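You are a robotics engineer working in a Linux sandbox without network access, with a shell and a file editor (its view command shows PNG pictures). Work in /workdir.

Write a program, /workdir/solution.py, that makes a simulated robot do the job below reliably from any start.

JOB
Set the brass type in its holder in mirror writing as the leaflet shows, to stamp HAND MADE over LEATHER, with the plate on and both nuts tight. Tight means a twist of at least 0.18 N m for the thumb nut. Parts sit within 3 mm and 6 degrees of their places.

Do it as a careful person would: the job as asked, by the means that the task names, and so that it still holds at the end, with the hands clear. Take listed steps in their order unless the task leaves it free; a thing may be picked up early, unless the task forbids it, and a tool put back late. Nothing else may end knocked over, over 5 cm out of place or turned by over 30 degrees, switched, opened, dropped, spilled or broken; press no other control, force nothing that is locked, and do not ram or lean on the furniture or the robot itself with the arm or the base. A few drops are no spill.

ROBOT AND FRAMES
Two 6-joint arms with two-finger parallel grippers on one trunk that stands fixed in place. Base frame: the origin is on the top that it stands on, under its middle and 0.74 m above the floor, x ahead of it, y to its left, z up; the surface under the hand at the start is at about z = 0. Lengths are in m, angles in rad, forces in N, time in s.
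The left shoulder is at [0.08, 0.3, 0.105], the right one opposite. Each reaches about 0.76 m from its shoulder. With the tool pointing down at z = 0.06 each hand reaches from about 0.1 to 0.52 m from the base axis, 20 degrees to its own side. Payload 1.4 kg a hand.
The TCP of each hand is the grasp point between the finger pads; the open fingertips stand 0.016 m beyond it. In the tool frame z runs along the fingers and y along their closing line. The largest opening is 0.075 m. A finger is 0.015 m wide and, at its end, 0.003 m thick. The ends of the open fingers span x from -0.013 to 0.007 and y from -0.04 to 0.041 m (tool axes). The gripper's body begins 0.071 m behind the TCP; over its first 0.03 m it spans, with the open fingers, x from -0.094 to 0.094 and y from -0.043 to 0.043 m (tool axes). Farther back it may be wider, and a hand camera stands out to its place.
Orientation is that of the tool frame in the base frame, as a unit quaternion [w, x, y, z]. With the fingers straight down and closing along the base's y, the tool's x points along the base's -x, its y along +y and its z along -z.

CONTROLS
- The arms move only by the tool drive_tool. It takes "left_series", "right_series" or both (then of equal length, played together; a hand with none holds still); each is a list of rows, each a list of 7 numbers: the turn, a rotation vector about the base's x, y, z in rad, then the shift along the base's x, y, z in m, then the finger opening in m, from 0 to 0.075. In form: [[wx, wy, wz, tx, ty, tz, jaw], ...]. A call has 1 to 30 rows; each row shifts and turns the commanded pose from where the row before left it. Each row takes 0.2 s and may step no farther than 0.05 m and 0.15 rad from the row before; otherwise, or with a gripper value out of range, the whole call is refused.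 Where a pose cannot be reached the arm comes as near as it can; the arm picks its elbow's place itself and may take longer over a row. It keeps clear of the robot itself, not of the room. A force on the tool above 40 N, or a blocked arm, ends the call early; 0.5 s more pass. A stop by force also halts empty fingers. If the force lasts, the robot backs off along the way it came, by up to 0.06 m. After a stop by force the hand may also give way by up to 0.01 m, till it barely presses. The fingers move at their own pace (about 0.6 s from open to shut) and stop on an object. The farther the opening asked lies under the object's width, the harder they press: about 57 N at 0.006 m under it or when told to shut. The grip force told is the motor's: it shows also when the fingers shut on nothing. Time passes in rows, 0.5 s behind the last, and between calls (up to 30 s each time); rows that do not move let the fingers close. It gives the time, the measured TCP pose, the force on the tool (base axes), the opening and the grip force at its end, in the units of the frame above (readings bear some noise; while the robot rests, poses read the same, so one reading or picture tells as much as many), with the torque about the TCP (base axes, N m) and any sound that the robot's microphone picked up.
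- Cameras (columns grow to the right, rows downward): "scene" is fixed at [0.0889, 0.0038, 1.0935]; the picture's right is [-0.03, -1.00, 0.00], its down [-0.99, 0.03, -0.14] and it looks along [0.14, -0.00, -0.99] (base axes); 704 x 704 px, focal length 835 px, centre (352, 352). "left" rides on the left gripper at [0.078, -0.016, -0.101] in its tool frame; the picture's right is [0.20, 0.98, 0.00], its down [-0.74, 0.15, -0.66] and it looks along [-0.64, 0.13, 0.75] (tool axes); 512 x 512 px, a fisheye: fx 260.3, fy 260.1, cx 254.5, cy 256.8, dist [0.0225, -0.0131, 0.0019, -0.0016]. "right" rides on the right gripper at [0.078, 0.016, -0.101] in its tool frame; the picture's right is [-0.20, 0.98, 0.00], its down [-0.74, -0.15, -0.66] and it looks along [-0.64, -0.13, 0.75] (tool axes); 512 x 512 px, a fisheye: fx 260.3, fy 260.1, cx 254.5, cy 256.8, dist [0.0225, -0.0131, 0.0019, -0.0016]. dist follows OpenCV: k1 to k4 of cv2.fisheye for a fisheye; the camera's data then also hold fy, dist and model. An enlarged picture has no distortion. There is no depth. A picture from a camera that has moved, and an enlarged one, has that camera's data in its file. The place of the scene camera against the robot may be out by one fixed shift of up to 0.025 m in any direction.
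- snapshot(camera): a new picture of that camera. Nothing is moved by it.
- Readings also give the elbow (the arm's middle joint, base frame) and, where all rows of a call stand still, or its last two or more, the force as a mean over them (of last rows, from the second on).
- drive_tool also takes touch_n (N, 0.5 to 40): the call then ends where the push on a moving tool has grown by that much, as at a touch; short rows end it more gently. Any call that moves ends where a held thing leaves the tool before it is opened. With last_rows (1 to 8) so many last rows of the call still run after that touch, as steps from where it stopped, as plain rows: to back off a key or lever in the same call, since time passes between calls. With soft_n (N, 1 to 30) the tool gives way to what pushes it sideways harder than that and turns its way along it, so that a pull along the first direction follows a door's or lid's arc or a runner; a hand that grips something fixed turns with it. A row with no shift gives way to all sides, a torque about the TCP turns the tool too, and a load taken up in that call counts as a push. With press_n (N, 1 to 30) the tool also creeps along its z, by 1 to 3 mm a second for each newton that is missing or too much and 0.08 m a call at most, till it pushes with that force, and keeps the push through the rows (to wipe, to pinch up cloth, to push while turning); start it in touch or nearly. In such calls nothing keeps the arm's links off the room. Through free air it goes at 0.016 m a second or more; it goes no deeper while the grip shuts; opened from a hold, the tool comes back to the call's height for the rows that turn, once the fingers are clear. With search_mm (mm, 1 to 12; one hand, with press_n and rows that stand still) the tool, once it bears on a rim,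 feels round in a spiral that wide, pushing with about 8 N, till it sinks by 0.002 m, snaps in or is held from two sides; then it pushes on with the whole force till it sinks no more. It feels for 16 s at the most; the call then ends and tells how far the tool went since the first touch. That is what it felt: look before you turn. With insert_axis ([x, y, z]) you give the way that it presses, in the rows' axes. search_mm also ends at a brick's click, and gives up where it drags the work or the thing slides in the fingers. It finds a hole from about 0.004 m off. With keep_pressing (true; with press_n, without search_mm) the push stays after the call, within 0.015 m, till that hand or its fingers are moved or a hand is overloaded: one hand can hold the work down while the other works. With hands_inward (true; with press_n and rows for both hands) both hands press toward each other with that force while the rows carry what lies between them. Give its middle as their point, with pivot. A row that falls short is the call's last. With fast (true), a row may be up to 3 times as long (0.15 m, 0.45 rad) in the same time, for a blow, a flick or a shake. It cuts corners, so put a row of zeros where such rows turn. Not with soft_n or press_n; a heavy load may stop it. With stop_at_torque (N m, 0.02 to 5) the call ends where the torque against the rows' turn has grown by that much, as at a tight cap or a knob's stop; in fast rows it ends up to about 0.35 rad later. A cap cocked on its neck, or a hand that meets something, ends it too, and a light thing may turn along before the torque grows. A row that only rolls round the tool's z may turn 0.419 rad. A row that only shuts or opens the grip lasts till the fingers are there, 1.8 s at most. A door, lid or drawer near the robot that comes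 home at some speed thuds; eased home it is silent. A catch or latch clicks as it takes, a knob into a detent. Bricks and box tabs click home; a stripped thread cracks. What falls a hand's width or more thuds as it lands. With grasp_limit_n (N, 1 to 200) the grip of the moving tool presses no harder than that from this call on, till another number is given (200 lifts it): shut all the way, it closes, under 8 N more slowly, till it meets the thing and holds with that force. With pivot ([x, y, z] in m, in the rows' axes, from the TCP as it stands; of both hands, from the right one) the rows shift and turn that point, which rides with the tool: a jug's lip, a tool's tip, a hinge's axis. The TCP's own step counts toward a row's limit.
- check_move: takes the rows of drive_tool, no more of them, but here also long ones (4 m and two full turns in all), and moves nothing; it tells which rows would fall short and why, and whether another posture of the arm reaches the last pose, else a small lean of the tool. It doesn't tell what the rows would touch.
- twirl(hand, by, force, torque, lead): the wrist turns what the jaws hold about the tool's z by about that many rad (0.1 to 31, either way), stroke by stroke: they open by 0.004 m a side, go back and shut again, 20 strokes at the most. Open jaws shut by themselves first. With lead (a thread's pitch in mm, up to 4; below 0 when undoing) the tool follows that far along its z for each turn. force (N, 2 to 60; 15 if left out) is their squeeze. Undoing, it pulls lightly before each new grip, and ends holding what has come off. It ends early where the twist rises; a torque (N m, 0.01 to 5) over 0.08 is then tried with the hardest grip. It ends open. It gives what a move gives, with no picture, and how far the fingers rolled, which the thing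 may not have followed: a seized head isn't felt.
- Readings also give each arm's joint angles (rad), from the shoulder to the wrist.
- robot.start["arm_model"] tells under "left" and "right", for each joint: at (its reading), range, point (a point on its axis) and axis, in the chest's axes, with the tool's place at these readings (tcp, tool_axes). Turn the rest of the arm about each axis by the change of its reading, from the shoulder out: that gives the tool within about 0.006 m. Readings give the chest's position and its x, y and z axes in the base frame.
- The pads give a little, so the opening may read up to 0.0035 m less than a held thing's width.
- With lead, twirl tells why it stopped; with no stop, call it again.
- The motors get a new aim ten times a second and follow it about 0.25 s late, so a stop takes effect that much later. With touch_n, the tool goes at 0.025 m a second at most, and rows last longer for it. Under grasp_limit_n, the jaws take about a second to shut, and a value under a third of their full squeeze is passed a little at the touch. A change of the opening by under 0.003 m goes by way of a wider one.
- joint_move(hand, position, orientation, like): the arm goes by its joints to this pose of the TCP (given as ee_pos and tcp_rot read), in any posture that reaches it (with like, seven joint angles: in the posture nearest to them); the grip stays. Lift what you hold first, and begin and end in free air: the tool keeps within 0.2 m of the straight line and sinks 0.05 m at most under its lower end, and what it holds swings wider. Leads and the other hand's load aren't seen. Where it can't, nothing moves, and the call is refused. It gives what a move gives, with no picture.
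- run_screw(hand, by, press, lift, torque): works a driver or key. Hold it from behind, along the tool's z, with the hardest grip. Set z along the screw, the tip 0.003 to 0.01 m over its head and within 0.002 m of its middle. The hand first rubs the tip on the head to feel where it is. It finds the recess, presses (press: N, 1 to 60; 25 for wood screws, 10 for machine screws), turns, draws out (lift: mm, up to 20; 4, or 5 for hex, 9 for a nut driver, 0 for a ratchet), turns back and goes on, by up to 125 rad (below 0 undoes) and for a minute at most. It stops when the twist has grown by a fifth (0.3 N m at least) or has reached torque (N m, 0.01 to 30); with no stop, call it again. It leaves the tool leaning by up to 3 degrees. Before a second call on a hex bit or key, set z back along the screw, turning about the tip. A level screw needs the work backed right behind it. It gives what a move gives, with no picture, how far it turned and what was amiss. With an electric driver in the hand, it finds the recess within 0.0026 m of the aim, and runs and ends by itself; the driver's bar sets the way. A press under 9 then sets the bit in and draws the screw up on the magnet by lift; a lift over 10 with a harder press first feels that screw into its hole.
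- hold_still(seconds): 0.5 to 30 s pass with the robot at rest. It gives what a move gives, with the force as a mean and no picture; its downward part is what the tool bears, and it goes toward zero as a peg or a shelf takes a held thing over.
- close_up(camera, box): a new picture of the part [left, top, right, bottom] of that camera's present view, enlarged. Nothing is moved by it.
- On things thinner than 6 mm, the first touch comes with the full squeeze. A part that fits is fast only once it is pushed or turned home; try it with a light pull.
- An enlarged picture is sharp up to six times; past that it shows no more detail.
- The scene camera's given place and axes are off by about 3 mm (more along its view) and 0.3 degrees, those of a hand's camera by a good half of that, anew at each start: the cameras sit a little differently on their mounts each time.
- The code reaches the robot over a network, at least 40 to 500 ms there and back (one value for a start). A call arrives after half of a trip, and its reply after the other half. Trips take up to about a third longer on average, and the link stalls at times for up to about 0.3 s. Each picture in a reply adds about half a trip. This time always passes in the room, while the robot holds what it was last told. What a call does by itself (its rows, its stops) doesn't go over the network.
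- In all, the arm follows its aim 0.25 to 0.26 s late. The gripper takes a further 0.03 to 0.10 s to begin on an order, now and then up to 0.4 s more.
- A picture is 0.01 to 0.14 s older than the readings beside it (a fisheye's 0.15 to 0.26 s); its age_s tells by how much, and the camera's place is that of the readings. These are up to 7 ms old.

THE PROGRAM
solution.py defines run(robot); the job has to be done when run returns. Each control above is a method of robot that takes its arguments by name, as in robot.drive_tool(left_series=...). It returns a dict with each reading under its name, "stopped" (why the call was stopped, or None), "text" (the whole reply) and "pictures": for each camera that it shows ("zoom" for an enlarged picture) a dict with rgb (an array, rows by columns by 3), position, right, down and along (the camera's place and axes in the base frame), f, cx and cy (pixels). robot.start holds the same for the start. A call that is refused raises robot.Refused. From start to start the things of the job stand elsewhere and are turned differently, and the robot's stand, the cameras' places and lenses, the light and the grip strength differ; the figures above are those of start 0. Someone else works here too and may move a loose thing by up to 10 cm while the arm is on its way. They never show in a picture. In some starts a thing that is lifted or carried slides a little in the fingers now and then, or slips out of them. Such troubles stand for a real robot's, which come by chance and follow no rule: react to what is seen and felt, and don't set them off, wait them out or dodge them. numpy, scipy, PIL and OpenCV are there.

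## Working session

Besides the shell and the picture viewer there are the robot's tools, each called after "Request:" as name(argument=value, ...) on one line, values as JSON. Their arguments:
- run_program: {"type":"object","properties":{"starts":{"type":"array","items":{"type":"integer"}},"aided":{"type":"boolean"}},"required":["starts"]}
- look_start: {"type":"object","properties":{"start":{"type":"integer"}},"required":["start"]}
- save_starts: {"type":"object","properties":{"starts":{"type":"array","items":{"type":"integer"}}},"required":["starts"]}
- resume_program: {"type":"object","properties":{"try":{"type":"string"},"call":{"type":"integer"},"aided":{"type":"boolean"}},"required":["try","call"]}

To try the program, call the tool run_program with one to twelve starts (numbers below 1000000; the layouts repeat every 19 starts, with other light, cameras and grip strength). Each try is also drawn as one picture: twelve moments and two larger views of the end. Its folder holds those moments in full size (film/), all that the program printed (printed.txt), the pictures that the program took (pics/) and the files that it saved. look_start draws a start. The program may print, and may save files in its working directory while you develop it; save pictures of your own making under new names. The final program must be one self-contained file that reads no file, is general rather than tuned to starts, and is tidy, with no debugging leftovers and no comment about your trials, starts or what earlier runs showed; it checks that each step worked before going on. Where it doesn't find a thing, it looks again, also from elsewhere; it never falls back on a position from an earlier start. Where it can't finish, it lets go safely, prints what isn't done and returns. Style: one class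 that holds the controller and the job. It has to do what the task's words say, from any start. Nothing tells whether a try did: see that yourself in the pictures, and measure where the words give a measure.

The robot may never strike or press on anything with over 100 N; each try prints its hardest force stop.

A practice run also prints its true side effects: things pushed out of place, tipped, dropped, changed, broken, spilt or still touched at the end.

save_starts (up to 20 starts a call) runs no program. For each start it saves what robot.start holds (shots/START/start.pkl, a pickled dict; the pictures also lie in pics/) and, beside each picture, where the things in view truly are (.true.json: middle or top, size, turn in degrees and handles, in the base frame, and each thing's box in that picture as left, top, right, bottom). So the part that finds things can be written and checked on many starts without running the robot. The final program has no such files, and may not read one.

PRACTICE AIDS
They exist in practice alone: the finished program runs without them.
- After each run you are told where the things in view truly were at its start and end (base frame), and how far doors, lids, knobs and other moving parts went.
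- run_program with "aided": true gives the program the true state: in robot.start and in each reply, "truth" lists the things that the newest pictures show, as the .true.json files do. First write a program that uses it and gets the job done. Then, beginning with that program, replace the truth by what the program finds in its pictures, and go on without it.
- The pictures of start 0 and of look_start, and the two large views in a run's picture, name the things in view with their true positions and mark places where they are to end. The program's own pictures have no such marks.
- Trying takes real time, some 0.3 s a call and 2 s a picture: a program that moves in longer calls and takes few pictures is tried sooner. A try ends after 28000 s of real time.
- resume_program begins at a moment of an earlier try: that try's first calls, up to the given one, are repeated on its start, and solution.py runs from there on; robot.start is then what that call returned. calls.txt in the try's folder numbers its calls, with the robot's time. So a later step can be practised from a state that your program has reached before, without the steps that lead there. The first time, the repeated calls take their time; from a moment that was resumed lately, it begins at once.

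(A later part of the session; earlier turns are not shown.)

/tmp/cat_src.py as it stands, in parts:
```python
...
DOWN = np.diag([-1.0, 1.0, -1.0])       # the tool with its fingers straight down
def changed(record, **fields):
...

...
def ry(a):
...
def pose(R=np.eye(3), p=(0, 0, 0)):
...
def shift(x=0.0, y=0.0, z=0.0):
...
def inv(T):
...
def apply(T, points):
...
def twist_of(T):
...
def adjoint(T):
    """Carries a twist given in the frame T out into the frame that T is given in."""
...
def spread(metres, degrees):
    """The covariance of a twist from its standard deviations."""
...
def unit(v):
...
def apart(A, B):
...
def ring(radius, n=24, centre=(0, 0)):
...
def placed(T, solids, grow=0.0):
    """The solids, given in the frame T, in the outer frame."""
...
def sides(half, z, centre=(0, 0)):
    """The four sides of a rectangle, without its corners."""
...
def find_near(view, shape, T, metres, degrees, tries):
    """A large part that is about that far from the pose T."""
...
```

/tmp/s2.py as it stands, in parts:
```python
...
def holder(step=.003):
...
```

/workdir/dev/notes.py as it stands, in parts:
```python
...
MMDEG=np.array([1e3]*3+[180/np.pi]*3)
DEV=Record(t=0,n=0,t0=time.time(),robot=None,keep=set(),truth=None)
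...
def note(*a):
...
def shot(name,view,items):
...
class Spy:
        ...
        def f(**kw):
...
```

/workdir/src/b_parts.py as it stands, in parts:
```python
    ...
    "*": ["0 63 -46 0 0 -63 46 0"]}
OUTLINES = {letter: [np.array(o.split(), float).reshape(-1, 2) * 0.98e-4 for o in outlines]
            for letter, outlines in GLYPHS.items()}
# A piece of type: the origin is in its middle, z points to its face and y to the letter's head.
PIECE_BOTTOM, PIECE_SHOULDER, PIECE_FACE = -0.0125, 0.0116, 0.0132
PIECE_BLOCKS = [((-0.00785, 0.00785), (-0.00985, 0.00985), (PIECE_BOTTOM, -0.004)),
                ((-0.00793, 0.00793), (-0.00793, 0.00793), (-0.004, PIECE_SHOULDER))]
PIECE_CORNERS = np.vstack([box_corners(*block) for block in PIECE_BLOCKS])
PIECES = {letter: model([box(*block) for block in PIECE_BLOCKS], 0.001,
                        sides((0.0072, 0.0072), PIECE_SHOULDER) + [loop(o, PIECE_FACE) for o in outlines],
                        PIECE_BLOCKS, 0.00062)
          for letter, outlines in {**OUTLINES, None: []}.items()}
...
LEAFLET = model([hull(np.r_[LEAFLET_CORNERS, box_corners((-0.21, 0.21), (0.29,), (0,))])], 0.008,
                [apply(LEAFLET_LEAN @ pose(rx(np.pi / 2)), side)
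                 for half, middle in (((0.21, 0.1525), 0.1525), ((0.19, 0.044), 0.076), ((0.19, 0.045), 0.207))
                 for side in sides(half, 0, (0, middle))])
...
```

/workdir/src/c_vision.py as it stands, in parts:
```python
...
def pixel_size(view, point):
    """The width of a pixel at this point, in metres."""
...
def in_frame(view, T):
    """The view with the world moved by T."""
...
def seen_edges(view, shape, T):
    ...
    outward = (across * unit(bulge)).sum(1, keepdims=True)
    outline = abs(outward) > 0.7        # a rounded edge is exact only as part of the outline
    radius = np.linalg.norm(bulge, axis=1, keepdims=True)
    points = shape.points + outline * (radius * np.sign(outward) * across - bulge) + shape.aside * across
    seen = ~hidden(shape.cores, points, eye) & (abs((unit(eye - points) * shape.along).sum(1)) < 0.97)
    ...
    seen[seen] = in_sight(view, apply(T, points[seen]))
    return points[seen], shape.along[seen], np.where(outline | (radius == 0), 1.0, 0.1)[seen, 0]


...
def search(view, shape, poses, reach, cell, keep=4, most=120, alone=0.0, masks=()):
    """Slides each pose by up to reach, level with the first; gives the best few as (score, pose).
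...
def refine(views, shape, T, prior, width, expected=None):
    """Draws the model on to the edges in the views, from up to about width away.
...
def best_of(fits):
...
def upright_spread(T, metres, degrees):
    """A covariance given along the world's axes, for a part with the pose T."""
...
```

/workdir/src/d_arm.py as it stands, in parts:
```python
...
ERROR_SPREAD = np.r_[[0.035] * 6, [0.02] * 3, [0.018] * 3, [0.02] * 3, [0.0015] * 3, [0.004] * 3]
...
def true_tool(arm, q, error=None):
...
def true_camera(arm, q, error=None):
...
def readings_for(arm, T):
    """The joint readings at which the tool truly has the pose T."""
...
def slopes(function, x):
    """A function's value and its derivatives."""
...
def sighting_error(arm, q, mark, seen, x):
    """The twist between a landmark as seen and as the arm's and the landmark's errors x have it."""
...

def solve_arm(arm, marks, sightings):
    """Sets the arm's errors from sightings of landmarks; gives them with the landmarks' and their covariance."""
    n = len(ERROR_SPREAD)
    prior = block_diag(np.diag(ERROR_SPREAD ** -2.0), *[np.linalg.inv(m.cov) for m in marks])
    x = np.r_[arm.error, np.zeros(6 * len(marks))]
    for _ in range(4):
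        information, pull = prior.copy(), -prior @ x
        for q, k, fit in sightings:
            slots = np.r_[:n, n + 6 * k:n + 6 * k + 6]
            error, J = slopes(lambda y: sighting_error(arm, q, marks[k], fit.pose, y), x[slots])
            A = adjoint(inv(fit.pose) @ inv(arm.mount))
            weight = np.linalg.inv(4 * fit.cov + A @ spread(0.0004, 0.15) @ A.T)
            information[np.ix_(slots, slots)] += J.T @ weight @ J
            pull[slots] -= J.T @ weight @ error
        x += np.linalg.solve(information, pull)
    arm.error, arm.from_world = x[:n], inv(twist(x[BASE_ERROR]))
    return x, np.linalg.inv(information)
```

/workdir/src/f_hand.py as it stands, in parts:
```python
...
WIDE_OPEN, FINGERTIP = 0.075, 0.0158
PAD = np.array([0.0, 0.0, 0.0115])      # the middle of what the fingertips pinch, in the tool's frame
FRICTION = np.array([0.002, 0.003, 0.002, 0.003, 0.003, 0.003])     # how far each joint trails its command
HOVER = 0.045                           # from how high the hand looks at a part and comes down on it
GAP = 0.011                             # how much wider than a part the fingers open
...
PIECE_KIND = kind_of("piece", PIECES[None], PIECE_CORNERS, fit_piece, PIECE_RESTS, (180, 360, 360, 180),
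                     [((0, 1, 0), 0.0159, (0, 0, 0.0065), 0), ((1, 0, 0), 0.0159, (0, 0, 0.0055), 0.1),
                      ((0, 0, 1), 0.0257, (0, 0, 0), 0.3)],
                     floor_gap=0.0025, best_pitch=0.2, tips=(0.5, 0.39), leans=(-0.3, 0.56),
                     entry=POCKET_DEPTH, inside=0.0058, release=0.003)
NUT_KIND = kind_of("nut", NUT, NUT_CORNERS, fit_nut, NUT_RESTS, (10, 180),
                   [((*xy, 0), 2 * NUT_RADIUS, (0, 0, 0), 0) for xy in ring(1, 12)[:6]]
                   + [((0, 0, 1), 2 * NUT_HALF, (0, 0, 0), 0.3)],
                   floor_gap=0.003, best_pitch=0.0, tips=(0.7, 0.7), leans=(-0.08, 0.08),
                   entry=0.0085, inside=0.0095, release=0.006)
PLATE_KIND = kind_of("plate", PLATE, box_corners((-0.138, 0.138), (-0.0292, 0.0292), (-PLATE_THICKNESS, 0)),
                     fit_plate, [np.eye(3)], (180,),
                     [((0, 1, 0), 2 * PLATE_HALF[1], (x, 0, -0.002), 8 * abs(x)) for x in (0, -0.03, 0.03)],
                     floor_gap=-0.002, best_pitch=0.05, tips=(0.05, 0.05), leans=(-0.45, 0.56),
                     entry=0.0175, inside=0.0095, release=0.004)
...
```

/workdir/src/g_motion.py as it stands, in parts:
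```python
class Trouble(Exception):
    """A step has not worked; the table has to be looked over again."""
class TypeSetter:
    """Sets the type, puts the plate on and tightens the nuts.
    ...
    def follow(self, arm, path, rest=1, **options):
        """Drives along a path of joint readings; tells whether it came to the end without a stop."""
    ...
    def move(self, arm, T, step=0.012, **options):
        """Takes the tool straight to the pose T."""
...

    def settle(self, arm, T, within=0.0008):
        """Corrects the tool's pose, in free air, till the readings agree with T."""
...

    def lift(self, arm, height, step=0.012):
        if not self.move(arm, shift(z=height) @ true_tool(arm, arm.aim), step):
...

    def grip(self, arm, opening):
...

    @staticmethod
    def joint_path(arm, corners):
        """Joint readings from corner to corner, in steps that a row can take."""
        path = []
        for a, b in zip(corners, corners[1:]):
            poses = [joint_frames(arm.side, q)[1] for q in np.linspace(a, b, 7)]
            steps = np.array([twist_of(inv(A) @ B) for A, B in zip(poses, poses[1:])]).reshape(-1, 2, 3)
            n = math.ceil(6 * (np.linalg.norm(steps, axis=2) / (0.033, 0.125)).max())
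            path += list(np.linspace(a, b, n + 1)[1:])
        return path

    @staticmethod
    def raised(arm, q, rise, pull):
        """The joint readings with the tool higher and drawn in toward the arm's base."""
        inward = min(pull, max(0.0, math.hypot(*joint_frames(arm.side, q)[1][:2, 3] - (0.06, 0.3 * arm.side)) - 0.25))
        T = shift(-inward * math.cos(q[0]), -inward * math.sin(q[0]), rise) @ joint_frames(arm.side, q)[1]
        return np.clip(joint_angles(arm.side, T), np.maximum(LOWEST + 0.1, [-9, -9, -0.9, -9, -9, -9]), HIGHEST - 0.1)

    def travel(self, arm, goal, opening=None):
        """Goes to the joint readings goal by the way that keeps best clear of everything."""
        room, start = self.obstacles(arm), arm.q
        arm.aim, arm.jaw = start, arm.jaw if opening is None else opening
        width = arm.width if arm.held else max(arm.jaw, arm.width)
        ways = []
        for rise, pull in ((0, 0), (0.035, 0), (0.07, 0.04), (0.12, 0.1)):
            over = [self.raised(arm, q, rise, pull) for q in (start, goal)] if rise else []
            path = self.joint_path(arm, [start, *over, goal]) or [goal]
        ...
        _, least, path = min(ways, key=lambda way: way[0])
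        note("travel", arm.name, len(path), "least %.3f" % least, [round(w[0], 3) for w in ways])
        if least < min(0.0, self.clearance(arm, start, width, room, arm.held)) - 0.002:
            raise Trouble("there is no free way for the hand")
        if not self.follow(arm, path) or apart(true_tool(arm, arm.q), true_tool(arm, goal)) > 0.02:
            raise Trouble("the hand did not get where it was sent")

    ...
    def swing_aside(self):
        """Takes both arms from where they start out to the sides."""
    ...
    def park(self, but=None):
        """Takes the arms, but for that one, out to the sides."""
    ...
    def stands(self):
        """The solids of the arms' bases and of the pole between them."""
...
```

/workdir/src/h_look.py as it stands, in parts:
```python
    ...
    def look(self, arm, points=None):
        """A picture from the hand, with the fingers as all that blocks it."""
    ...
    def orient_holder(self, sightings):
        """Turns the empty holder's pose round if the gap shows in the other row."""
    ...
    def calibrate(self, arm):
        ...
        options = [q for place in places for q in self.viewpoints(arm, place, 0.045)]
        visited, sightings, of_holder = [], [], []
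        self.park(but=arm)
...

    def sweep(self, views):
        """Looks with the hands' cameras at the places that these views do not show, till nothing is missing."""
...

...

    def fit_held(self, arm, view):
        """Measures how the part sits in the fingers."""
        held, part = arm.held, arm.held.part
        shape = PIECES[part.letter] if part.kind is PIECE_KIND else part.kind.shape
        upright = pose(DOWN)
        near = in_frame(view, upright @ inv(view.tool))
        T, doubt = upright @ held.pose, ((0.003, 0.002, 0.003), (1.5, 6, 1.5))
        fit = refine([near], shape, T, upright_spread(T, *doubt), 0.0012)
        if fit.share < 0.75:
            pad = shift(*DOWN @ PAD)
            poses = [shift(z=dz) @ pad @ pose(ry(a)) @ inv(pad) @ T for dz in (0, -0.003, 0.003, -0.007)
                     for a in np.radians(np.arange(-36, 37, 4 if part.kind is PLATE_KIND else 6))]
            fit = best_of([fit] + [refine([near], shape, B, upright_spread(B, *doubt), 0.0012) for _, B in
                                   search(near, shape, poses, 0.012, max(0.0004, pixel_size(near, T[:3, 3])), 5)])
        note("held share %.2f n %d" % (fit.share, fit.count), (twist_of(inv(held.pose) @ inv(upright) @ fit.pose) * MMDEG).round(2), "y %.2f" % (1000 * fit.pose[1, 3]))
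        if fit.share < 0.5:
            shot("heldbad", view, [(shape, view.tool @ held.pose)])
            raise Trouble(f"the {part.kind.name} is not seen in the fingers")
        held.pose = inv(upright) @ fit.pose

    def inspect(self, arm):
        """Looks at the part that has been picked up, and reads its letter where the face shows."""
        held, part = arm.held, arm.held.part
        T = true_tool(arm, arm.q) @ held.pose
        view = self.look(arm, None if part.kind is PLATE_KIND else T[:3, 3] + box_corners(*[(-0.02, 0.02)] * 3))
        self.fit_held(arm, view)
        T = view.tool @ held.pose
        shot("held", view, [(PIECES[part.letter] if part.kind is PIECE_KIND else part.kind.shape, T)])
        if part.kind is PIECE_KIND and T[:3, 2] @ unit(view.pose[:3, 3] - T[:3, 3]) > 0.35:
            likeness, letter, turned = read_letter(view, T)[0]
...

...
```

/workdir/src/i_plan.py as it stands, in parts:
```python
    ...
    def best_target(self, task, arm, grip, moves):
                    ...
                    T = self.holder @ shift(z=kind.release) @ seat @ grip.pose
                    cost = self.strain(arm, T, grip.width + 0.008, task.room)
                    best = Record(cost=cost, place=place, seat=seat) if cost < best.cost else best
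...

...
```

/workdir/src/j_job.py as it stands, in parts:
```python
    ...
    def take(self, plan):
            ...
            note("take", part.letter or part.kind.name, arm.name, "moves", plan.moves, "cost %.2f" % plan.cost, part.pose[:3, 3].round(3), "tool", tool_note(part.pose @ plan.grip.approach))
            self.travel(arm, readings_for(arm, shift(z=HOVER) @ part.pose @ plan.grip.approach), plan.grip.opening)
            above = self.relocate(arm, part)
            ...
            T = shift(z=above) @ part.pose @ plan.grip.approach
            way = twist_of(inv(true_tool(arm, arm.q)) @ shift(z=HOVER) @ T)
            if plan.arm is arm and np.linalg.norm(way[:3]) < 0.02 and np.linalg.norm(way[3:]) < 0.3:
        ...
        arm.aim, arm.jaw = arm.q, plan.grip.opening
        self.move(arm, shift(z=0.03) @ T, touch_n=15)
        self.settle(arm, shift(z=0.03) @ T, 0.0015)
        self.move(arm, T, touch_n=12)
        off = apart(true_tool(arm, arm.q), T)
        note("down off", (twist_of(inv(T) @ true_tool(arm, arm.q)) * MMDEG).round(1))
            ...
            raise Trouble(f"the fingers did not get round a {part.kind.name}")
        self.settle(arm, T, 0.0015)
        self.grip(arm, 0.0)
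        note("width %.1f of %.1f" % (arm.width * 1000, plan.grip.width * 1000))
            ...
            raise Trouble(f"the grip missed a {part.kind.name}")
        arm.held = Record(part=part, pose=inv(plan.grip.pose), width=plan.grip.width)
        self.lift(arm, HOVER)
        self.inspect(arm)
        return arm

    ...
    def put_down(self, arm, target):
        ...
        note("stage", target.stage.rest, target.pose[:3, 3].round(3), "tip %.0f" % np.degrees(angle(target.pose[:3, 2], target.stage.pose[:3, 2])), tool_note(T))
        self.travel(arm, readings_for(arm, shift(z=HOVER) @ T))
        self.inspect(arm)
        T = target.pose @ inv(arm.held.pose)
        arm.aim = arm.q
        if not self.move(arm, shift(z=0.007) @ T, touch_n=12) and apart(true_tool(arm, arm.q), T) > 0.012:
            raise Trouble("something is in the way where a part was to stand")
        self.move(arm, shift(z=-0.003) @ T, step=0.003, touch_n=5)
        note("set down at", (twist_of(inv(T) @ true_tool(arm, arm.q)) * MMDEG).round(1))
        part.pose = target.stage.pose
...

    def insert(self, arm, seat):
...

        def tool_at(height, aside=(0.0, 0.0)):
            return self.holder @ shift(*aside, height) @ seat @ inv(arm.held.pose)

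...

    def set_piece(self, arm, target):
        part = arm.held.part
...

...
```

View /tmp/a.png

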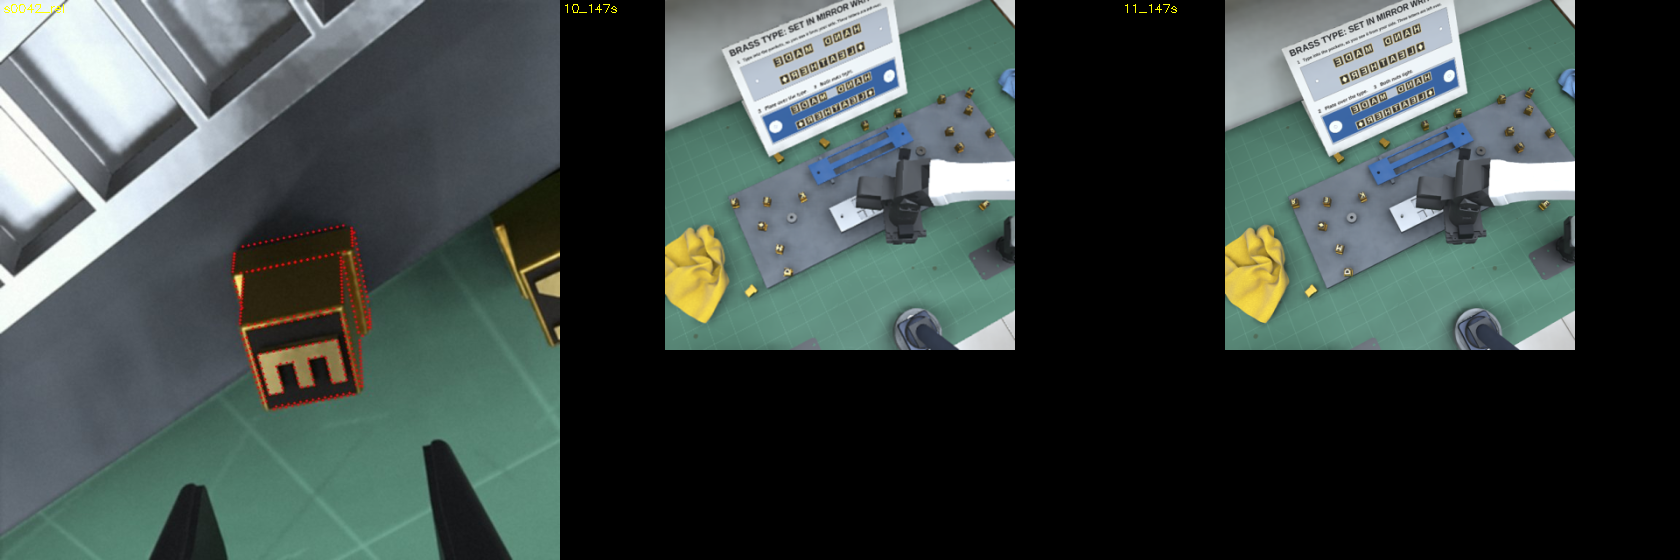

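```bash
cd /workdir && python3 - <<'E'
def sub(f,*pairs):
    s=open(f).read()
    for a,b in zip(pairs[::2],pairs[1::2]):
        assert a in s,(f,a); s=s.replace(a,b)
    open(f,'w').write(s)
def between(f,a,b,new):
    s=open(f).read(); i=s.index(a); j=s.index(b,i); open(f,'w').write(s[:i]+new+s[j:])
open('tools/ed.py','w').write('''import os; os.chdir('/workdir')
def sub(f,*pairs):
    s=open(f).read()
    for a,b in zip(pairs[::2],pairs[1::2]):
        assert a in s,(f,a); s=s.replace(a,b)
    open(f,'w').write(s)
def between(f,a,b,new):
    s=open(f).read(); i=s.index(a); j=s.index(b,i) if b else len(s); open(f,'w').write(s[:i]+new+s[j:])
''')
sub('src/b_parts.py','* 0.98e-4','* 0.965e-4','-0.0125, 0.0116, 0.0132','-0.0125, 0.01124, 0.0128',
 '((-0.00785, 0.00785), (-0.00985, 0.00985), (PIECE_BOTTOM, -0.004))','((-0.00775, 0.00775), (-0.0097, 0.0097), (PIECE_BOTTOM, -0.0041))',
 '((-0.00793, 0.00793), (-0.00793, 0.00793), (-0.004, PIECE_SHOULDER))','((-0.0078, 0.0078), (-0.0078, 0.0078), (-0.0041, PIECE_SHOULDER))',
 'sides((0.0072, 0.0072)','sides((0.0071, 0.0071)')
sub('src/c_vision.py','''    outline = abs(outward) > 0.7        # a rounded edge is exact only as part of the outline
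''','''    outline = abs(outward) > 0.7
    exact = (abs(outward[:, 0]) > 0.9) | ~bulge.any(1)      # beside a face seen edge-on, metal mirrors what is behind
''','np.where(outline | (radius == 0), 1.0, 0.1)[seen, 0]','np.where(exact[seen], 1.0, 0.1)')
sub('src/f_hand.py','((0, 0, 1), 0.0257,','((0, 0, 1), 0.0253,',
 'HOVER = 0.045                           # from how high the hand looks at a part and comes down on it',
 'HOVER = 0.045                           # from how high the hand comes down on a place\nLOOKOUT = 0.033                         # at what height it stops on the way, to look')
between('src/g_motion.py','    def settle(','    def lift(','''    @staticmethod
    def descent(arm, T, height):
        """The joint readings on a way down to that height over T that ends with each joint moving one set way.

        So the joints' friction leaves the same offset each time, and a measured miss can be aimed off.
        """
        heights = np.linspace(HOVER - 0.008, height, 2 + int((HOVER - 0.008 - height) / 0.011))
        top, *path = [readings_for(arm, shift(z=z) @ T) for z in (HOVER, *heights)]
        way = np.where(top - path[0] > -0.002, 1, -1)
        return [path[0] + way * np.maximum(abs(top - path[0]), 0.014), *path]

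    def hover(self, arm, T, opening=None):
        """Brings the hand over the pose T, to where it can look."""
        top, *path = self.descent(arm, T, LOOKOUT)
        self.travel(arm, top, opening, path)
        arm.aim = arm.q

    def come_down(self, arm, T, height=0.0):
        """Draws straight up from close by and comes down anew, to that height over the pose T."""
        path, here = self.descent(arm, T, height), true_tool(arm, arm.aim)
        rise = max(0.0, T[2, 3] + LOOKOUT - here[2, 3])
        up = [readings_for(arm, shift(z=z) @ here) for z in np.linspace(0, rise, 1 + int(rise / 0.01))[1:]]
        if not self.follow(arm, up + self.joint_path(arm, [[arm.aim, *up][-1], path[0]]) + path[1:]):
            raise Trouble("the hand was stopped on its way down")

''')
sub('src/g_motion.py','def travel(self, arm, goal, opening=None):','def travel(self, arm, goal, opening=None, onward=()):',
 'by the way that keeps best clear of everything."""','by the way that keeps best clear of everything, and on through more."""',
 '''        if not self.follow(arm, path) or apart(true_tool(arm, arm.q), true_tool(arm, goal)) > 0.02:''',
 '''        if not self.follow(arm, [*path, *onward]) or apart(true_tool(arm, arm.q), true_tool(arm, arm.aim)) > 0.02:''',
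 '''"least %.3f" % least, [round(w[0], 3) for w in ways])''','''"least %.3f" % least)''')
between('src/h_look.py','    def fit_held(','    def inspect(','''    def fit_held(self, arm, view):
        """Measures how the part sits in the fingers, unless it still shows where it was measured."""
        held, part = arm.held, arm.held.part
        shape = PIECES[part.letter] if part.kind is PIECE_KIND else part.kind.shape
        upright = pose(DOWN)
        near = in_frame(view, upright @ inv(view.tool))
        T, doubt = upright @ held.pose, ((0.003, 0.002, 0.003), (1, 4, 1))
        if held.share:
            fit = refine([near], shape, T, upright_spread(T, 0.00008, 0.2), 0)
            note("same %.2f of %.2f" % (fit.share, held.share), (twist_of(inv(T) @ fit.pose) * MMDEG).round(2))
            if fit.share > held.share - 0.15:
                return
        sight = unit(T[:3, 3] - near.pose[:3, 3])
        fit = refine([near], shape, T, upright_spread(T, *doubt), 0.0012)
        if fit.share < 0.75:
            pad = shift(*DOWN @ PAD)
            poses = [shift(z=dz) @ pad @ pose(ry(a)) @ inv(pad) @ T for dz in (0, -0.003, 0.003, -0.007)
                     for a in np.radians(np.arange(-36, 37, 4 if part.kind is PLATE_KIND else 6))]
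            fit = best_of([fit] + [refine([near], shape, B, upright_spread(B, *doubt), 0.0012) for _, B in
                                   search(near, shape, poses, 0.012, max(0.0004, pixel_size(near, T[:3, 3])), 5)])
        fit = best_of(refine([near], shape, shift(*depth * sight) @ fit.pose, upright_spread(T, *doubt), 0.0003)
                      for depth in (0, -0.002, 0.002))
        note("held share %.2f n %d" % (fit.share, fit.count), (twist_of(inv(held.pose) @ inv(upright) @ fit.pose) * MMDEG).round(2), "y %.2f" % (1000 * fit.pose[1, 3]))
        if fit.share < 0.5:
            shot("heldbad", view, [(shape, view.tool @ held.pose)])
            raise Trouble(f"the {part.kind.name} is not seen in the fingers")
        held.pose, held.share = inv(upright) @ fit.pose, fit.share

''')
sub('src/j_job.py',"self.travel(arm, readings_for(arm, shift(z=HOVER) @ part.pose @ plan.grip.approach), plan.grip.opening)","self.hover(arm, part.pose @ plan.grip.approach, plan.grip.opening)",
 "inv(true_tool(arm, arm.q)) @ shift(z=HOVER) @ T)","inv(true_tool(arm, arm.q)) @ shift(z=LOOKOUT) @ T)",
 '''        self.move(arm, shift(z=0.03) @ T, touch_n=15)
        self.settle(arm, shift(z=0.03) @ T, 0.0015)
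        self.move(arm, T, touch_n=12)
''','''        self.come_down(arm, T)
''',"        self.settle(arm, T, 0.0015)\n","","width=plan.grip.width)","width=plan.grip.width, share=0.0)",
 '''        self.travel(arm, readings_for(arm, shift(z=HOVER) @ T))
        self.inspect(arm)
        T = target.pose @ inv(arm.held.pose)
        arm.aim = arm.q
        if not self.move(arm, shift(z=0.007) @ T, touch_n=12) and apart(true_tool(arm, arm.q), T) > 0.012:
            raise Trouble("something is in the way where a part was to stand")
        self.move(arm, shift(z=-0.003) @ T, step=0.003, touch_n=5)
''','''        self.hover(arm, T)
        self.inspect(arm)
        T = target.pose @ inv(arm.held.pose)
        self.come_down(arm, T, 0.004)
        if apart(true_tool(arm, arm.q), T) > 0.009:
            raise Trouble("something is in the way where a part was to stand")
        self.move(arm, shift(z=-0.002) @ T, step=0.003)
''',"self.lift(arm, HOVER)\n\n    def put_down","self.lift(arm, LOOKOUT + 0.005)\n\n    def put_down")
between('src/j_job.py','        def tool_at(height','    def set_piece','''        def seated():
            return self.holder @ seat @ inv(arm.held.pose)

        self.hover(arm, seated())
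        self.sight(arm, seat)
        arm.aim, pushes = arm.q, 0
        for attempt in range(14):
            aside = np.r_[np.zeros((2, 2)), ring(0.0008, 6)[[0, 3, 1, 4, 2, 5]]][pushes % 8]
            self.come_down(arm, self.holder @ shift(*aside) @ inv(self.holder) @ seated(), kind.entry + 0.0025)
            over = self.sight(arm, seat)
            miss = abs(apply(seat @ over, feet) - apply(seat, feet) - (*aside, 0))[:, :2].max()
            note("over", (twist_of(over) * MMDEG).round(2), "miss %.2f" % (miss * 1000))
            arm.aim = arm.q
            if miss > 0.0006 + 0.0001 * attempt:
                continue
            self.move(arm, shift(*self.holder[:3, 2] * (kind.release - over[2, 3])) @ true_tool(arm, arm.aim), step=0.003)
            over, pushes = self.sight(arm, seat), pushes + 1
            note("pushed", (twist_of(over) * MMDEG).round(2))
            if over[2, 3] < kind.inside and abs(over[:2, 3]).max() < 0.002:
                return over
        raise Trouble(f"a {kind.name} does not go into its seat")

''')
sub('src/i_plan.py',"cost = self.strain(arm, T, grip.width + 0.008, task.room)","cost = max(self.strain(arm, T, grip.width + more, task.room) for more in (-0.002, 0.008))")

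between('src/d_arm.py','def solve_arm(','    arm.error, arm.from_world = x','''def solve_arm(arm, marks, sightings):
    """Sets the arm's errors from sightings of landmarks; tells which of the sightings agree with them."""
    n = len(ERROR_SPREAD)
    prior = block_diag(np.diag(ERROR_SPREAD ** -2.0), *[np.linalg.inv(m.cov) for m in marks])
    x = np.r_[arm.error, np.zeros(6 * len(marks))]
    for tolerance in (1e6, 1e4, 300, 60, 20, 20):
        information, pull, agree = prior.copy(), -prior @ x, []
        for q, k, fit in sightings:
            slots = np.r_[:n, n + 6 * k:n + 6 * k + 6]
            error, J = slopes(lambda y: sighting_error(arm, q, marks[k], fit.pose, y), x[slots])
            A = adjoint(inv(fit.pose) @ inv(arm.mount))
            weight = np.linalg.inv(16 * fit.cov + A @ spread(0.0005, 0.15) @ A.T)
            agree.append(error @ weight @ error < 40)
            weight /= 1 + error @ weight @ error / tolerance
            information[np.ix_(slots, slots)] += J.T @ weight @ J
            pull[slots] -= J.T @ weight @ error
        x += np.linalg.solve(information, pull)
''')
sub('src/d_arm.py','    return x, np.linalg.inv(information)','    return agree')
between('src/h_look.py','        visited, sightings, of_holder = [], [], []','    def sweep(','''        views, sightings, agree = [], [], []

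        def sighted(view, *doubt):
            found = []
            for k, mark in enumerate(marks):
                view.pose = true_camera(arm, view.q)
                fit = find_near(view, mark.shape, mark.pose, *doubt)
                note("cal", arm.name, k, "share %.2f" % fit.share, getattr(fit, "count", 0), (twist_of(inv(mark.pose) @ fit.pose) * MMDEG).round(1) if fit.share else "")
                if fit.share > 0.65 and fit.count > 150:
                    found.append((view.q, k, changed(fit, pose=inv(view.pose) @ fit.pose, view=view)))
            return found

        self.park(but=arm)
        while options and len(views) < 12 and len({id(q) for (q, _, _), good in zip(sightings, agree) if good}) < 6:
            self.travel(arm, max(options, key=lambda q: min(np.linalg.norm((q - view.q) * (2, 2, 2, 1, 1, 0.7))
                                                            for view in views)) if views else options[0], WIDE_OPEN)
            views.append(changed(self.look(arm), q=arm.q))
            views[-1].blockers += placed(self.leaflet, LEAFLET.solids) + self.stands()[:-1]
            shot("cal", views[-1], [])
            sightings += sighted(views[-1], *((0.018, 3.5, 200) if sum(agree) < 6 else (0.008, 2, 80)))
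            agree = solve_arm(arm, marks, sightings)
        sightings = [sighting for view in views for sighting in sighted(view, 0.003, 0.7, 10)]
        agree = solve_arm(arm, marks, sightings)
        note("calibrated", np.array(agree, int), (arm.error * 1000).round(0))
        if len({id(q) for (q, _, _), good in zip(sightings, agree) if good}) < 4:
            arm.error, arm.from_world = np.zeros_like(arm.error), np.eye(4)
            raise Trouble(f"the {arm.name} arm is not calibrated")
        self.orient_holder([(fit.view, fit.view.pose @ fit.pose) for _, k, fit in sightings if k == 0])
        arm.calibrated = True

''')
E
cat >> dev/notes.py <<'E'
KINDS={k.name:k for k in (PIECE_KIND,NUT_KIND,PLATE_KIND)}
def pack(p): return p and {**{k:v for k,v in vars(p).items() if k!='view'},'kind':p.kind.name}
def unpack(d): return d and Record(**{**d,'kind':KINDS[d['kind']]})
def dump(job):
    d={k:v for k,v in vars(job).items() if k not in('robot','arms','parts','plate','random')}
    d.update(parts=[pack(p) for p in job.parts],plate=pack(job.plate),arms=[{k:v for k,v in vars(a).items() if k not in('lens','held')} for a in job.arms],n=DEV.n)
    pickle.dump(d,open('state%04d.pkl'%DEV.n,'wb'))
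def restore(job,blob):
    import base64
    d=pickle.loads(base64.b64decode(blob)); DEV.n=d.pop('n')
    for a,x in zip(job.arms,d.pop('arms')): vars(a).update(x)
    vars(job).update(d); job.parts=[unpack(p) for p in d['parts']]; job.plate=unpack(d['plate'])
_step=TypeSetter.step
def step(self): dump(self); _step(self)
TypeSetter.step=step
E
cat > tools/state.sh <<'E'
#!/bin/sh
# state.sh runs/X/stateNNNN.pkl -> dev/state.py (BLOB)
echo "BLOB='$(base64 -w0 $1)'" > /workdir/dev/state.py
E
chmod +x tools/state.sh
cat > dev/few.py <<'E'
DEV.keep={'sight','seated','held','rel'}
def main(job):
    job.swing_aside(); job.survey()
    for _ in range(6): job.step()
E
tools/build.sh dev/few.py
```

```text
1795 solution.py
```

Request:
run_program(starts=[0,4], aided=true)

```text
start 0: the program ran to its end; ended at 221 s after 99 calls; force stops 0; side effects: none; picture: runs/011_start0/film.png
truly, at the start (base frame, m): type holder middle [0.305, -0.095, 0.027], turned -90.0 degrees; letter h type middle [0.206, -0.302, 0.009], turned -84.0 degrees; letter a type middle [0.423, -0.41, 0.025], turned 125.0 degrees; letter n type middle [0.219, -0.185, 0.013], turned -98.0 degrees; letter d type middle [0.189, 0.197, 0.013], turned 55.0 degrees; letter m type middle [0.208, -0.219, 0.013], turned -113.0 degrees; letter a type middle [0.375, 0.244, 0.025], turned 95.0 degrees; letter d type middle [0.293, 0.236, 0.025], turned 101.0 degrees; letter e type middle [0.372, 0.019, 0.025], turned -70.0 degrees; diamond type middle [0.502, 0.209, 0.013], turned 98.0 degrees; letter l type middle [0.518, -0.022, 0.008], turned -137.0 degrees; letter e type middle [0.2, -0.34, 0.013], turned -3.0 degrees; letter a type middle [0.183, 0.001, 0.013], turned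 -1.0 degrees; letter t type middle [0.369, -0.03, 0.025], turned -155.0 degrees; letter e type middle [0.373, -0.071, 0.025], turned -125.0 degrees; letter r type middle [0.498, 0.142, 0.013], turned -67.0 degrees
truly, at the end (base frame, m): type holder middle [0.305, -0.095, 0.027], turned -90.0 degrees; letter h type middle [0.206, -0.302, 0.009], turned -84.0 degrees; letter a type middle [0.423, -0.41, 0.025], turned 125.0 degrees; letter n type middle [0.219, -0.185, 0.013], turned -98.0 degrees; letter d type middle [0.189, 0.197, 0.013], turned 55.0 degrees; letter m type middle [0.213, -0.088, 0.013], turned 2.0 degrees; letter a type middle [0.375, 0.244, 0.025], turned 95.0 degrees; letter d type middle [0.293, 0.236, 0.025], turned 102.0 degrees; letter e type middle [0.372, 0.019, 0.025], turned -70.0 degrees; diamond type middle [0.502, 0.209, 0.013], turned 98.0 degrees; letter l type middle [0.518, -0.022, 0.008], turned -137.0 degrees; letter e type middle [0.2, -0.34, 0.013], turned -3.0 degrees; letter a type middle [0.183, 0.001, 0.013], turned -1.0 degrees; letter t type middle [0.288, -0.095, 0.033], turned -90.0 degrees; letter h type middle [0.513, -0.407, 0.008], turned -61.0 degrees; letter e type middle [0.288, -0.057, 0.033], turned -90.0 degrees
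CRASH )
    ~~~~~~~~~~~~~^^^^^^^^^^^^^
  File "solution.py", line 1597, in put_down
    self.hover(arm, T)
    ~~~~~~~~~~^^^^^^^^
  File "solution.py", line 1030, in hover
    self.travel(arm, top, opening, path)
    ~~~~~~~~~~~^^^^^^^^^^^^^^^^^^^^^^^^^
  File "solution.py", line 1083, in travel
    if not self.follow(arm, [*path, *onward]) or apart(true_tool(arm, arm.q), true_tool(arm, arm.aim)) > 0.02:
           ~~~~~~~~~~~^^^^^^^^^^^^^^^^^^^^^^^
  File "solution.py", line 1000, in follow
    raise Trouble("a part slipped out of the fingers")
<run_path>.Trouble: a part slipped out of the fingers

start 4: the program ran to its end; ended at 195 s after 95 calls; force stops 0; side effects: type is still touched; picture: runs/011_start4/film.png
truly, at the start (base frame, m): type holder middle [0.305, -0.095, 0.027], turned -90.0 degrees; letter h type middle [0.501, -0.242, 0.013], turned 164.0 degrees; letter a type middle [0.386, -0.331, 0.025], turned -21.0 degrees; letter n type middle [0.222, -0.115, 0.013], turned -8.0 degrees; letter d type middle [0.526, 0.099, 0.008], turned 3.0 degrees; letter m type middle [0.302, 0.191, 0.025], turned 50.0 degrees; letter a type middle [0.246, 0.289, 0.008], turned 72.0 degrees; letter d type middle [0.244, 0.196, 0.025], turned 152.0 degrees; letter e type middle [0.423, 0.172, 0.025], turned -122.0 degrees; diamond type middle [0.511, -0.025, 0.008], turned 158.0 degrees; letter l type middle [0.462, -0.444, 0.025], turned 30.0 degrees; letter e type middle [0.244, -0.077, 0.025], turned -24.0 degrees; letter a type middle [0.479, -0.365, 0.025], turned 163.0 degrees; letter t type middle [0.508, -0.145, 0.013], turned 87.0 degrees; letter h type middle [0.417, -0.411, 0.025], turned -55.0 degrees; letter e type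 middle [0.178, -0.302, 0.013], turned 13.0 degrees
truly, at the end (base frame, m): type holder middle [0.305, -0.095, 0.027], turned -90.0 degrees; letter a type middle [0.328, -0.152, 0.04], turned -90.0 degrees; letter n type middle [0.222, -0.115, 0.013], turned -8.0 degrees; letter d type middle [0.526, 0.099, 0.008], turned 3.0 degrees; letter m type middle [0.302, 0.191, 0.025], turned 50.0 degrees; letter a type middle [0.246, 0.289, 0.008], turned 72.0 degrees; letter d type middle [0.244, 0.196, 0.025], turned 152.0 degrees; letter e type middle [0.423, 0.172, 0.025], turned -122.0 degrees; diamond type middle [0.511, -0.025, 0.008], turned 158.0 degrees; letter l type middle [0.462, -0.444, 0.025], turned 30.0 degrees; letter e type middle [0.244, -0.077, 0.025], turned -24.0 degrees; letter a type middle [0.479, -0.365, 0.025], turned 163.0 degrees; letter t type middle [0.508, -0.145, 0.013], turned 87.0 degrees; letter h type middle [0.417, -0.411, 0.025], turned -55.0 degrees; letter e type middle [0.178, -0.302, 0.013], turned 13.0 degrees; letter r type middle [0.455, 0.243, 0.025], turned 77.0 degrees
CRASH (self): dump(self); _step(self)
                                ~~~~~^^^^^^
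  File "solution.py", line 1711, in step
    {"piece": self.set_piece, "plate": self.set_plate, "nut": self.set_nut}[part.kind.name](arm, target)
    ~~~~~~~~~~~~~~~~~~~~~~~~~~~~~~~~~~~~~~~~~~~~~~~~~~~~~~~~~~~~~~~~~~~~~~~~~~~~~~~~~~~~~~~^^^^^^^^^^^^^
  File "solution.py", line 1638, in set_piece
    self.insert(arm, target.seat)
    ~~~~~~~~~~~^^^^^^^^^^^^^^^^^^
  File "solution.py", line 1634, in insert
    raise Trouble(f"a {kind.name} does not go into its seat")
<run_path>.Trouble: a piece does not go into its seat
```

```bash
cd /workdir && grep -v " cal \|travel\|survey" runs/011_start0/log.txt | cut -c1-150 | head -90
```

```text
12 5/30 holder [0.96, 0.39, 0.96, 0.27, 0.3, 0.34, 0.36, 0.2]
12 5/30 holder votes -1.82 of 8
12 5/33 plate 0.86
25 70/112 calibrated [1 1 1 1 1 1 1 1 1 1 1 1] [  7.  10.   8.  -0. -38. -47.   8.   7.   4.  -4.  -5.   0.   9. -13.   3.   2.   0.  -2.  -2.  -2.  -
25 70/112 holder votes 4.11 of 6
40 126/176 calibrated [1 1 1 1 1 1 1 1 1 1 1 1] [  7.   1.   9.  22.   3.  17.   9.  -4.   0.   1. -12.  -3. -11.  -6.   2.   2.   1.  -2.   1.   5.  
40 126/176 holder votes 4.77 of 6
40 126/177 take T right moves 1 cost 0.43 [ 0.36  -0.038  0.024] tool pitch 21 side 0 head -156
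42 132/183 relocate T T score 1.08 [ 2.2 -0.6  3.5  0.6  1.4  1.1]
43 135/184 down off [-0.3  0.2  0.1 -0.2  0.   0.1]
44 136/186 width 14.8 of 15.9
46 138/190 held share 0.88 n 242 [-2.53 -0.32 -2.32  0.24 -0.49 -0.08] y 0.32
46 138/190 held letter T T 0.80
46 138/190 seat (0.0, -0.017) pitch 20 side 0 head -90
48 142/196 same 0.86 of 0.88 [ 0.04  0.02 -0.05 -0.01  0.09  0.01]
48 142/197 holder share 0.87 371 [-0.12  0.29 -0.45  0.51  0.24 -0.07]
50 145/201 same 0.87 of 0.88 [ 0.01  0.01 -0.02 -0.02  0.09 -0.  ]
50 145/201 holder share 0.90 279 [-0.49 -0.5  -0.03 -0.1   0.02  0.09]
50 145/201 over [-1.04  1.37 10.94  0.22 -0.08 -0.12] miss 1.43
52 148/205 same 0.87 of 0.88 [ 0.02  0.01 -0.01  0.02  0.06  0.02]
52 148/206 holder share 0.94 269 [ 0.16  0.09  0.43 -0.1  -0.   -0.02]
52 148/206 over [ 1.09  0.46 10.22  0.05  0.36  0.26] miss 1.05
54 151/211 same 0.87 of 0.88 [ 0.03  0.01 -0.04 -0.02  0.09 -0.01]
54 151/211 holder share 0.81 277 [ 0.17 -0.12 -0.05 -0.36 -0.09  0.01]
54 151/212 over [-1.76 -0.05 11.73  0.53  0.02 -0.15] miss 1.79
56 154/216 same 0.84 of 0.88 [ 0.02  0.   -0.02 -0.01  0.04  0.01]
56 154/216 holder share 0.96 267 [ 0.41  0.17 -0.05  0.04  0.01 -0.02]
56 154/216 over [ 0.48  0.8   9.51 -0.25 -0.16  0.08] miss 0.76
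58 156/220 same 0.86 of 0.88 [-0.01 -0.01  0.   -0.    0.09  0.  ]
58 156/220 holder share 0.95 261 [-0.71 -0.5   0.01  0.04  0.16  0.09]
58 156/220 pushed [ 0.52  0.88  7.66 -0.18 -0.21 -0.01]
60 159/226 same 0.86 of 0.88 [-0.01 -0.    0.01  0.01  0.06  0.01]
60 159/226 holder share 0.82 261 [ 0.63  0.68  0.23 -0.09 -0.12 -0.1 ]
60 159/226 over [-1.03 -0.66 10.55 -0.03  0.3  -0.04] miss 1.11
62 162/231 same 0.87 of 0.88 [-0.   -0.    0.01  0.    0.06  0.  ]
62 162/231 holder share 0.93 278 [-0.8  -0.64 -0.39  0.3   0.03  0.11]
62 162/231 over [ 0.14  0.61 10.79 -0.06 -0.15 -0.11] miss 0.62
64 164/235 same 0.82 of 0.88 [ 0.   -0.    0.   -0.01  0.06  0.01]
64 164/235 holder share 0.94 266 [ 0.22  0.28  0.25 -0.05  0.   -0.07]
64 164/235 pushed [-0.3   0.46  3.42 -0.1  -0.14 -0.1 ]
67 168/242 holder share 0.87 440 [ 0.16  0.63 -0.24 -0.13  0.19 -0.11]
67 168/242 seated T share 0.93 [ 1.06  0.04  1.18 -0.16  0.64  0.24] T 0.97
67 168/242 take E right moves 1 cost 0.35 [ 0.365 -0.08   0.025] tool pitch 21 side -0 head -125
69 172/246 relocate E E score 1.07 [ 1.9 -0.3  3.2  0.1  1.3 -0.6]
70 175/248 down off [ 0.3  0.8  0.2 -0.2 -0.2 -0.1]
71 176/250 width 14.8 of 15.9
73 178/254 held share 0.81 n 252 [-2.21 -0.53 -1.68  0.05  1.29 -0.45] y 0.53
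73 178/254 held letter E E 0.75
73 178/254 seat (-0.038, -0.017) pitch 19 side -0 head -89
75 181/260 same 0.84 of 0.81 [-0.03  0.01  0.04 -0.01 -0.17 -0.  ]
75 181/260 holder share 0.84 372 [ 0.43 -0.31  0.18 -0.32 -0.18  0.03]
77 184/264 same 0.86 of 0.81 [ 0.02  0.01 -0.02 -0.02 -0.17 -0.  ]
77 184/265 holder share 0.89 248 [-0.35 -0.23 -0.35  0.2   0.23  0.09]
77 184/265 over [ 0.69  0.4  10.37 -0.44 -0.56 -0.21] miss 0.84
79 187/270 same 0.82 of 0.81 [-0.    0.01  0.03 -0.01 -0.19  0.01]
79 187/270 holder share 0.89 250 [-0.32 -0.24  0.03 -0.02  0.06  0.01]
79 187/270 over [ 0.68  0.75 10.04  0.16  0.07  0.07] miss 0.80
81 190/276 same 0.84 of 0.81 [ 0.    0.01  0.    0.   -0.15  0.02]
81 190/276 holder share 0.83 251 [ 0.57  0.57 -0.2   0.74 -0.27 -0.12]
81 190/276 over [-1.95 -1.04 12.   -0.7   0.24  0.24] miss 2.05
83 192/281 same 0.88 of 0.81 [ 0.02  0.02 -0.01 -0.02 -0.18  0.01]
83 192/281 holder share 0.87 242 [-0.24 -0.14  0.1  -0.03 -0.04  0.08]
83 192/281 over [ 1.12  0.35  9.78 -0.13 -0.03  0.06] miss 1.14
85 196/286 same 0.78 of 0.81 [ 0.    0.   -0.    0.01 -0.12  0.01]
85 196/286 holder share 0.84 250 [ 0.27  0.08  0.28 -0.22  0.13 -0.02]
85 196/286 over [ 0.18  1.52 10.86  0.35  0.03 -0.13] miss 1.61
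87 198/292 same 0.89 of 0.81 [-0.03 -0.    0.07  0.02 -0.18  0.02]
87 198/293 holder share 0.84 240 [-0.01  0.02 -0.27  0.31 -0.11 -0.05]
87 198/293 over [ 0.87 -0.62 11.2  -0.49 -0.01  0.21] miss 0.91
89 201/299 same 0.86 of 0.81 [-0.02  0.    0.03 -0.01 -0.18  0.01]
89 201/299 holder share 0.84 244 [-0.41 -0.55  0.13 -0.19 -0.03  0.12]
89 201/299 pushed [-0.21  0.39  3.21 -0.21  0.21 -0.05]
92 205/305 holder share 0.81 384 [-0.72 -0.08  0.07 -0.36  0.28  0.03]
92 205/305 seated E share 0.94 [ 1.26  0.04  1.28 -0.24 -0.1   0.15] E 0.98
92 205/305 take M right moves 1 cost 0.41 [ 0.2   -0.229  0.012] tool pitch 14 side 0 head -113
94 208/311 relocate M M score 0.95 [ 1.3  0.1  2.5  0.5 -0.3  0.1]
95 211/313 down off [ 2.  -0.8 -0.8 -0.2  0.1  0.1]
96 213/316 width 14.8 of 15.9
98 214/321 held share 0.89 n 209 [  5.05  -0.65  -4.53   0.13 -40.52  -0.  ] y 0.65
98 214/321 stage 0 [ 0.171 -0.105  0.013] tip 8 pitch 47 side 0 head 180
99 221/329 Traceback (most recent call last):
  File "solution.py", line 1774, in run
    try: main(job)
         ~~~~^^^^^
  File "solution.py", line 1795, in main
    for _ in range(6): job.step()
                       ~~~~~~~~^^
  File "solution.py", line 1790, in step
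    def step(self): dump(self); _step(self)
                                ~~~~~^^^^^^
```

```bash
cd /workdir && grep -v " cal \|travel\|survey\|same\|holder share" runs/011_start4/log.txt | cut -c1-150 | head -50
```

```text
12 5/28 holder [0.97, 0.97, 0.97, 0.34, 0.32, 0.3, 0.3, 0.33]
12 5/28 holder votes -4.84 of 7
12 5/32 plate 0.97
25 72/121 calibrated [1 1 1 1 1 1 1 1 1 1 1 1] [  -2.    5.    7.   16.    1. -102.   20.    2.    3.    0.   -9.   -1.    1.   -9.   -1.   -0.    0. 
25 72/121 holder votes 3.26 of 6
39 127/189 calibrated [1 1 1 1 1 1 1 1 1 1 1 1] [ 14.   2.  -7.  -9. -54.  23.  25. -24. -11. -11.  -3.  -2.  -1.  -1.   0.  -0.   1.   4.  -1.   1.  
39 127/189 holder votes 4.71 of 6
39 127/189 take A right moves 1 cost 0.46 [ 0.38  -0.338  0.025] tool pitch 14 side -0 head -111
41 133/195 relocate A A score 1.07 [-2.1 -2.6  2.7 -0.6 -0.1 -0.5]
42 135/197 down off [1.1 0.  0.3 0.1 0.1 0.3]
43 137/199 width 15.0 of 15.9
45 138/203 held share 0.89 n 236 [-1.29 -1.27  1.73  0.03 -0.07  0.18] y 1.29
45 138/203 held letter A A 0.83
45 138/203 seat (0.056999999999999995, 0.017) pitch 14 side 0 head 180
49 144/214 over [ 1.16 -0.78 11.02 -0.3   0.05  0.03] miss 1.16
51 146/219 over [-0.88 -0.81 10.94  0.24  0.45  0.3 ] miss 1.03
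53 149/224 over [-0.38  1.85 10.51  0.05 -0.43 -0.23] miss 1.89
55 152/229 over [-0.03 -0.47 10.8  -0.05 -0.15 -0.26] miss 0.52
57 153/234 pushed [-0.09 -0.11 10.47  0.   -0.12 -0.23]
59 156/240 over [ 0.59  0.2  10.56  0.22  0.33 -0.01] miss 0.52
61 158/246 pushed [ 0.53  0.45 10.43  0.29  0.3  -0.07]
63 160/251 over [ 0.27  0.02 10.85 -0.16 -0.01  0.23] miss 0.57
65 162/256 pushed [ 0.26  0.13 10.76  0.3   0.25  0.27]
67 165/262 over [-0.09  0.   10.72  0.03 -0.19 -0.23] miss 0.79
69 166/267 pushed [-0.12  0.38 10.47  0.04 -0.31 -0.29]
71 169/273 over [ 0.12  1.03 10.45 -0.09  0.36 -0.14] miss 0.38
73 171/279 pushed [-0.06  1.22 10.54  0.01  0.46 -0.06]
75 173/285 over [-0.6  -0.83 10.73 -0.01 -0.05  0.3 ] miss 0.24
77 175/290 pushed [-0.64 -0.7  10.66  0.2   0.16  0.37]
79 178/296 over [ 0.09  0.66 10.68 -0.12 -0.11 -0.37] miss 0.58
81 179/302 pushed [ 0.12  0.79 10.46  0.35  0.03 -0.48]
83 182/308 over [-1.53 -0.85 10.85  0.16  0.28  0.52] miss 2.08
85 184/315 over [ 1.29 -1.1  11.   -0.21  0.19  0.03] miss 0.86
87 186/320 pushed [ 1.19 -0.78 10.84  0.07  0.2  -0.03]
89 189/327 over [ 0.45  1.11 10.77  0.3  -0.15 -0.18] miss 1.20
91 190/332 pushed [ 0.32  1.25 10.73  0.74  0.03 -0.22]
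93 193/339 over [-0.74  1.48 10.92 -0.15  0.43  0.2 ] miss 1.47
95 195/344 pushed [-0.74  1.94 10.36  0.4   0.61  0.04]
95 195/344 Traceback (most recent call last):
  File "solution.py", line 1774, in run
    try: main(job)
         ~~~~^^^^^
  File "solution.py", line 1795, in main
    for _ in range(6): job.step()
                       ~~~~~~~~^^
  File "solution.py", line 1790, in step
    def step(self): dump(self); _step(self)
                                ~~~~~^^^^^^
  File "solution.py", line 1711, in step
    {"piece": self.set_piece, "plate": self.set_plate, "nut": self.set_nut}[part.kind.name](arm, target)
```

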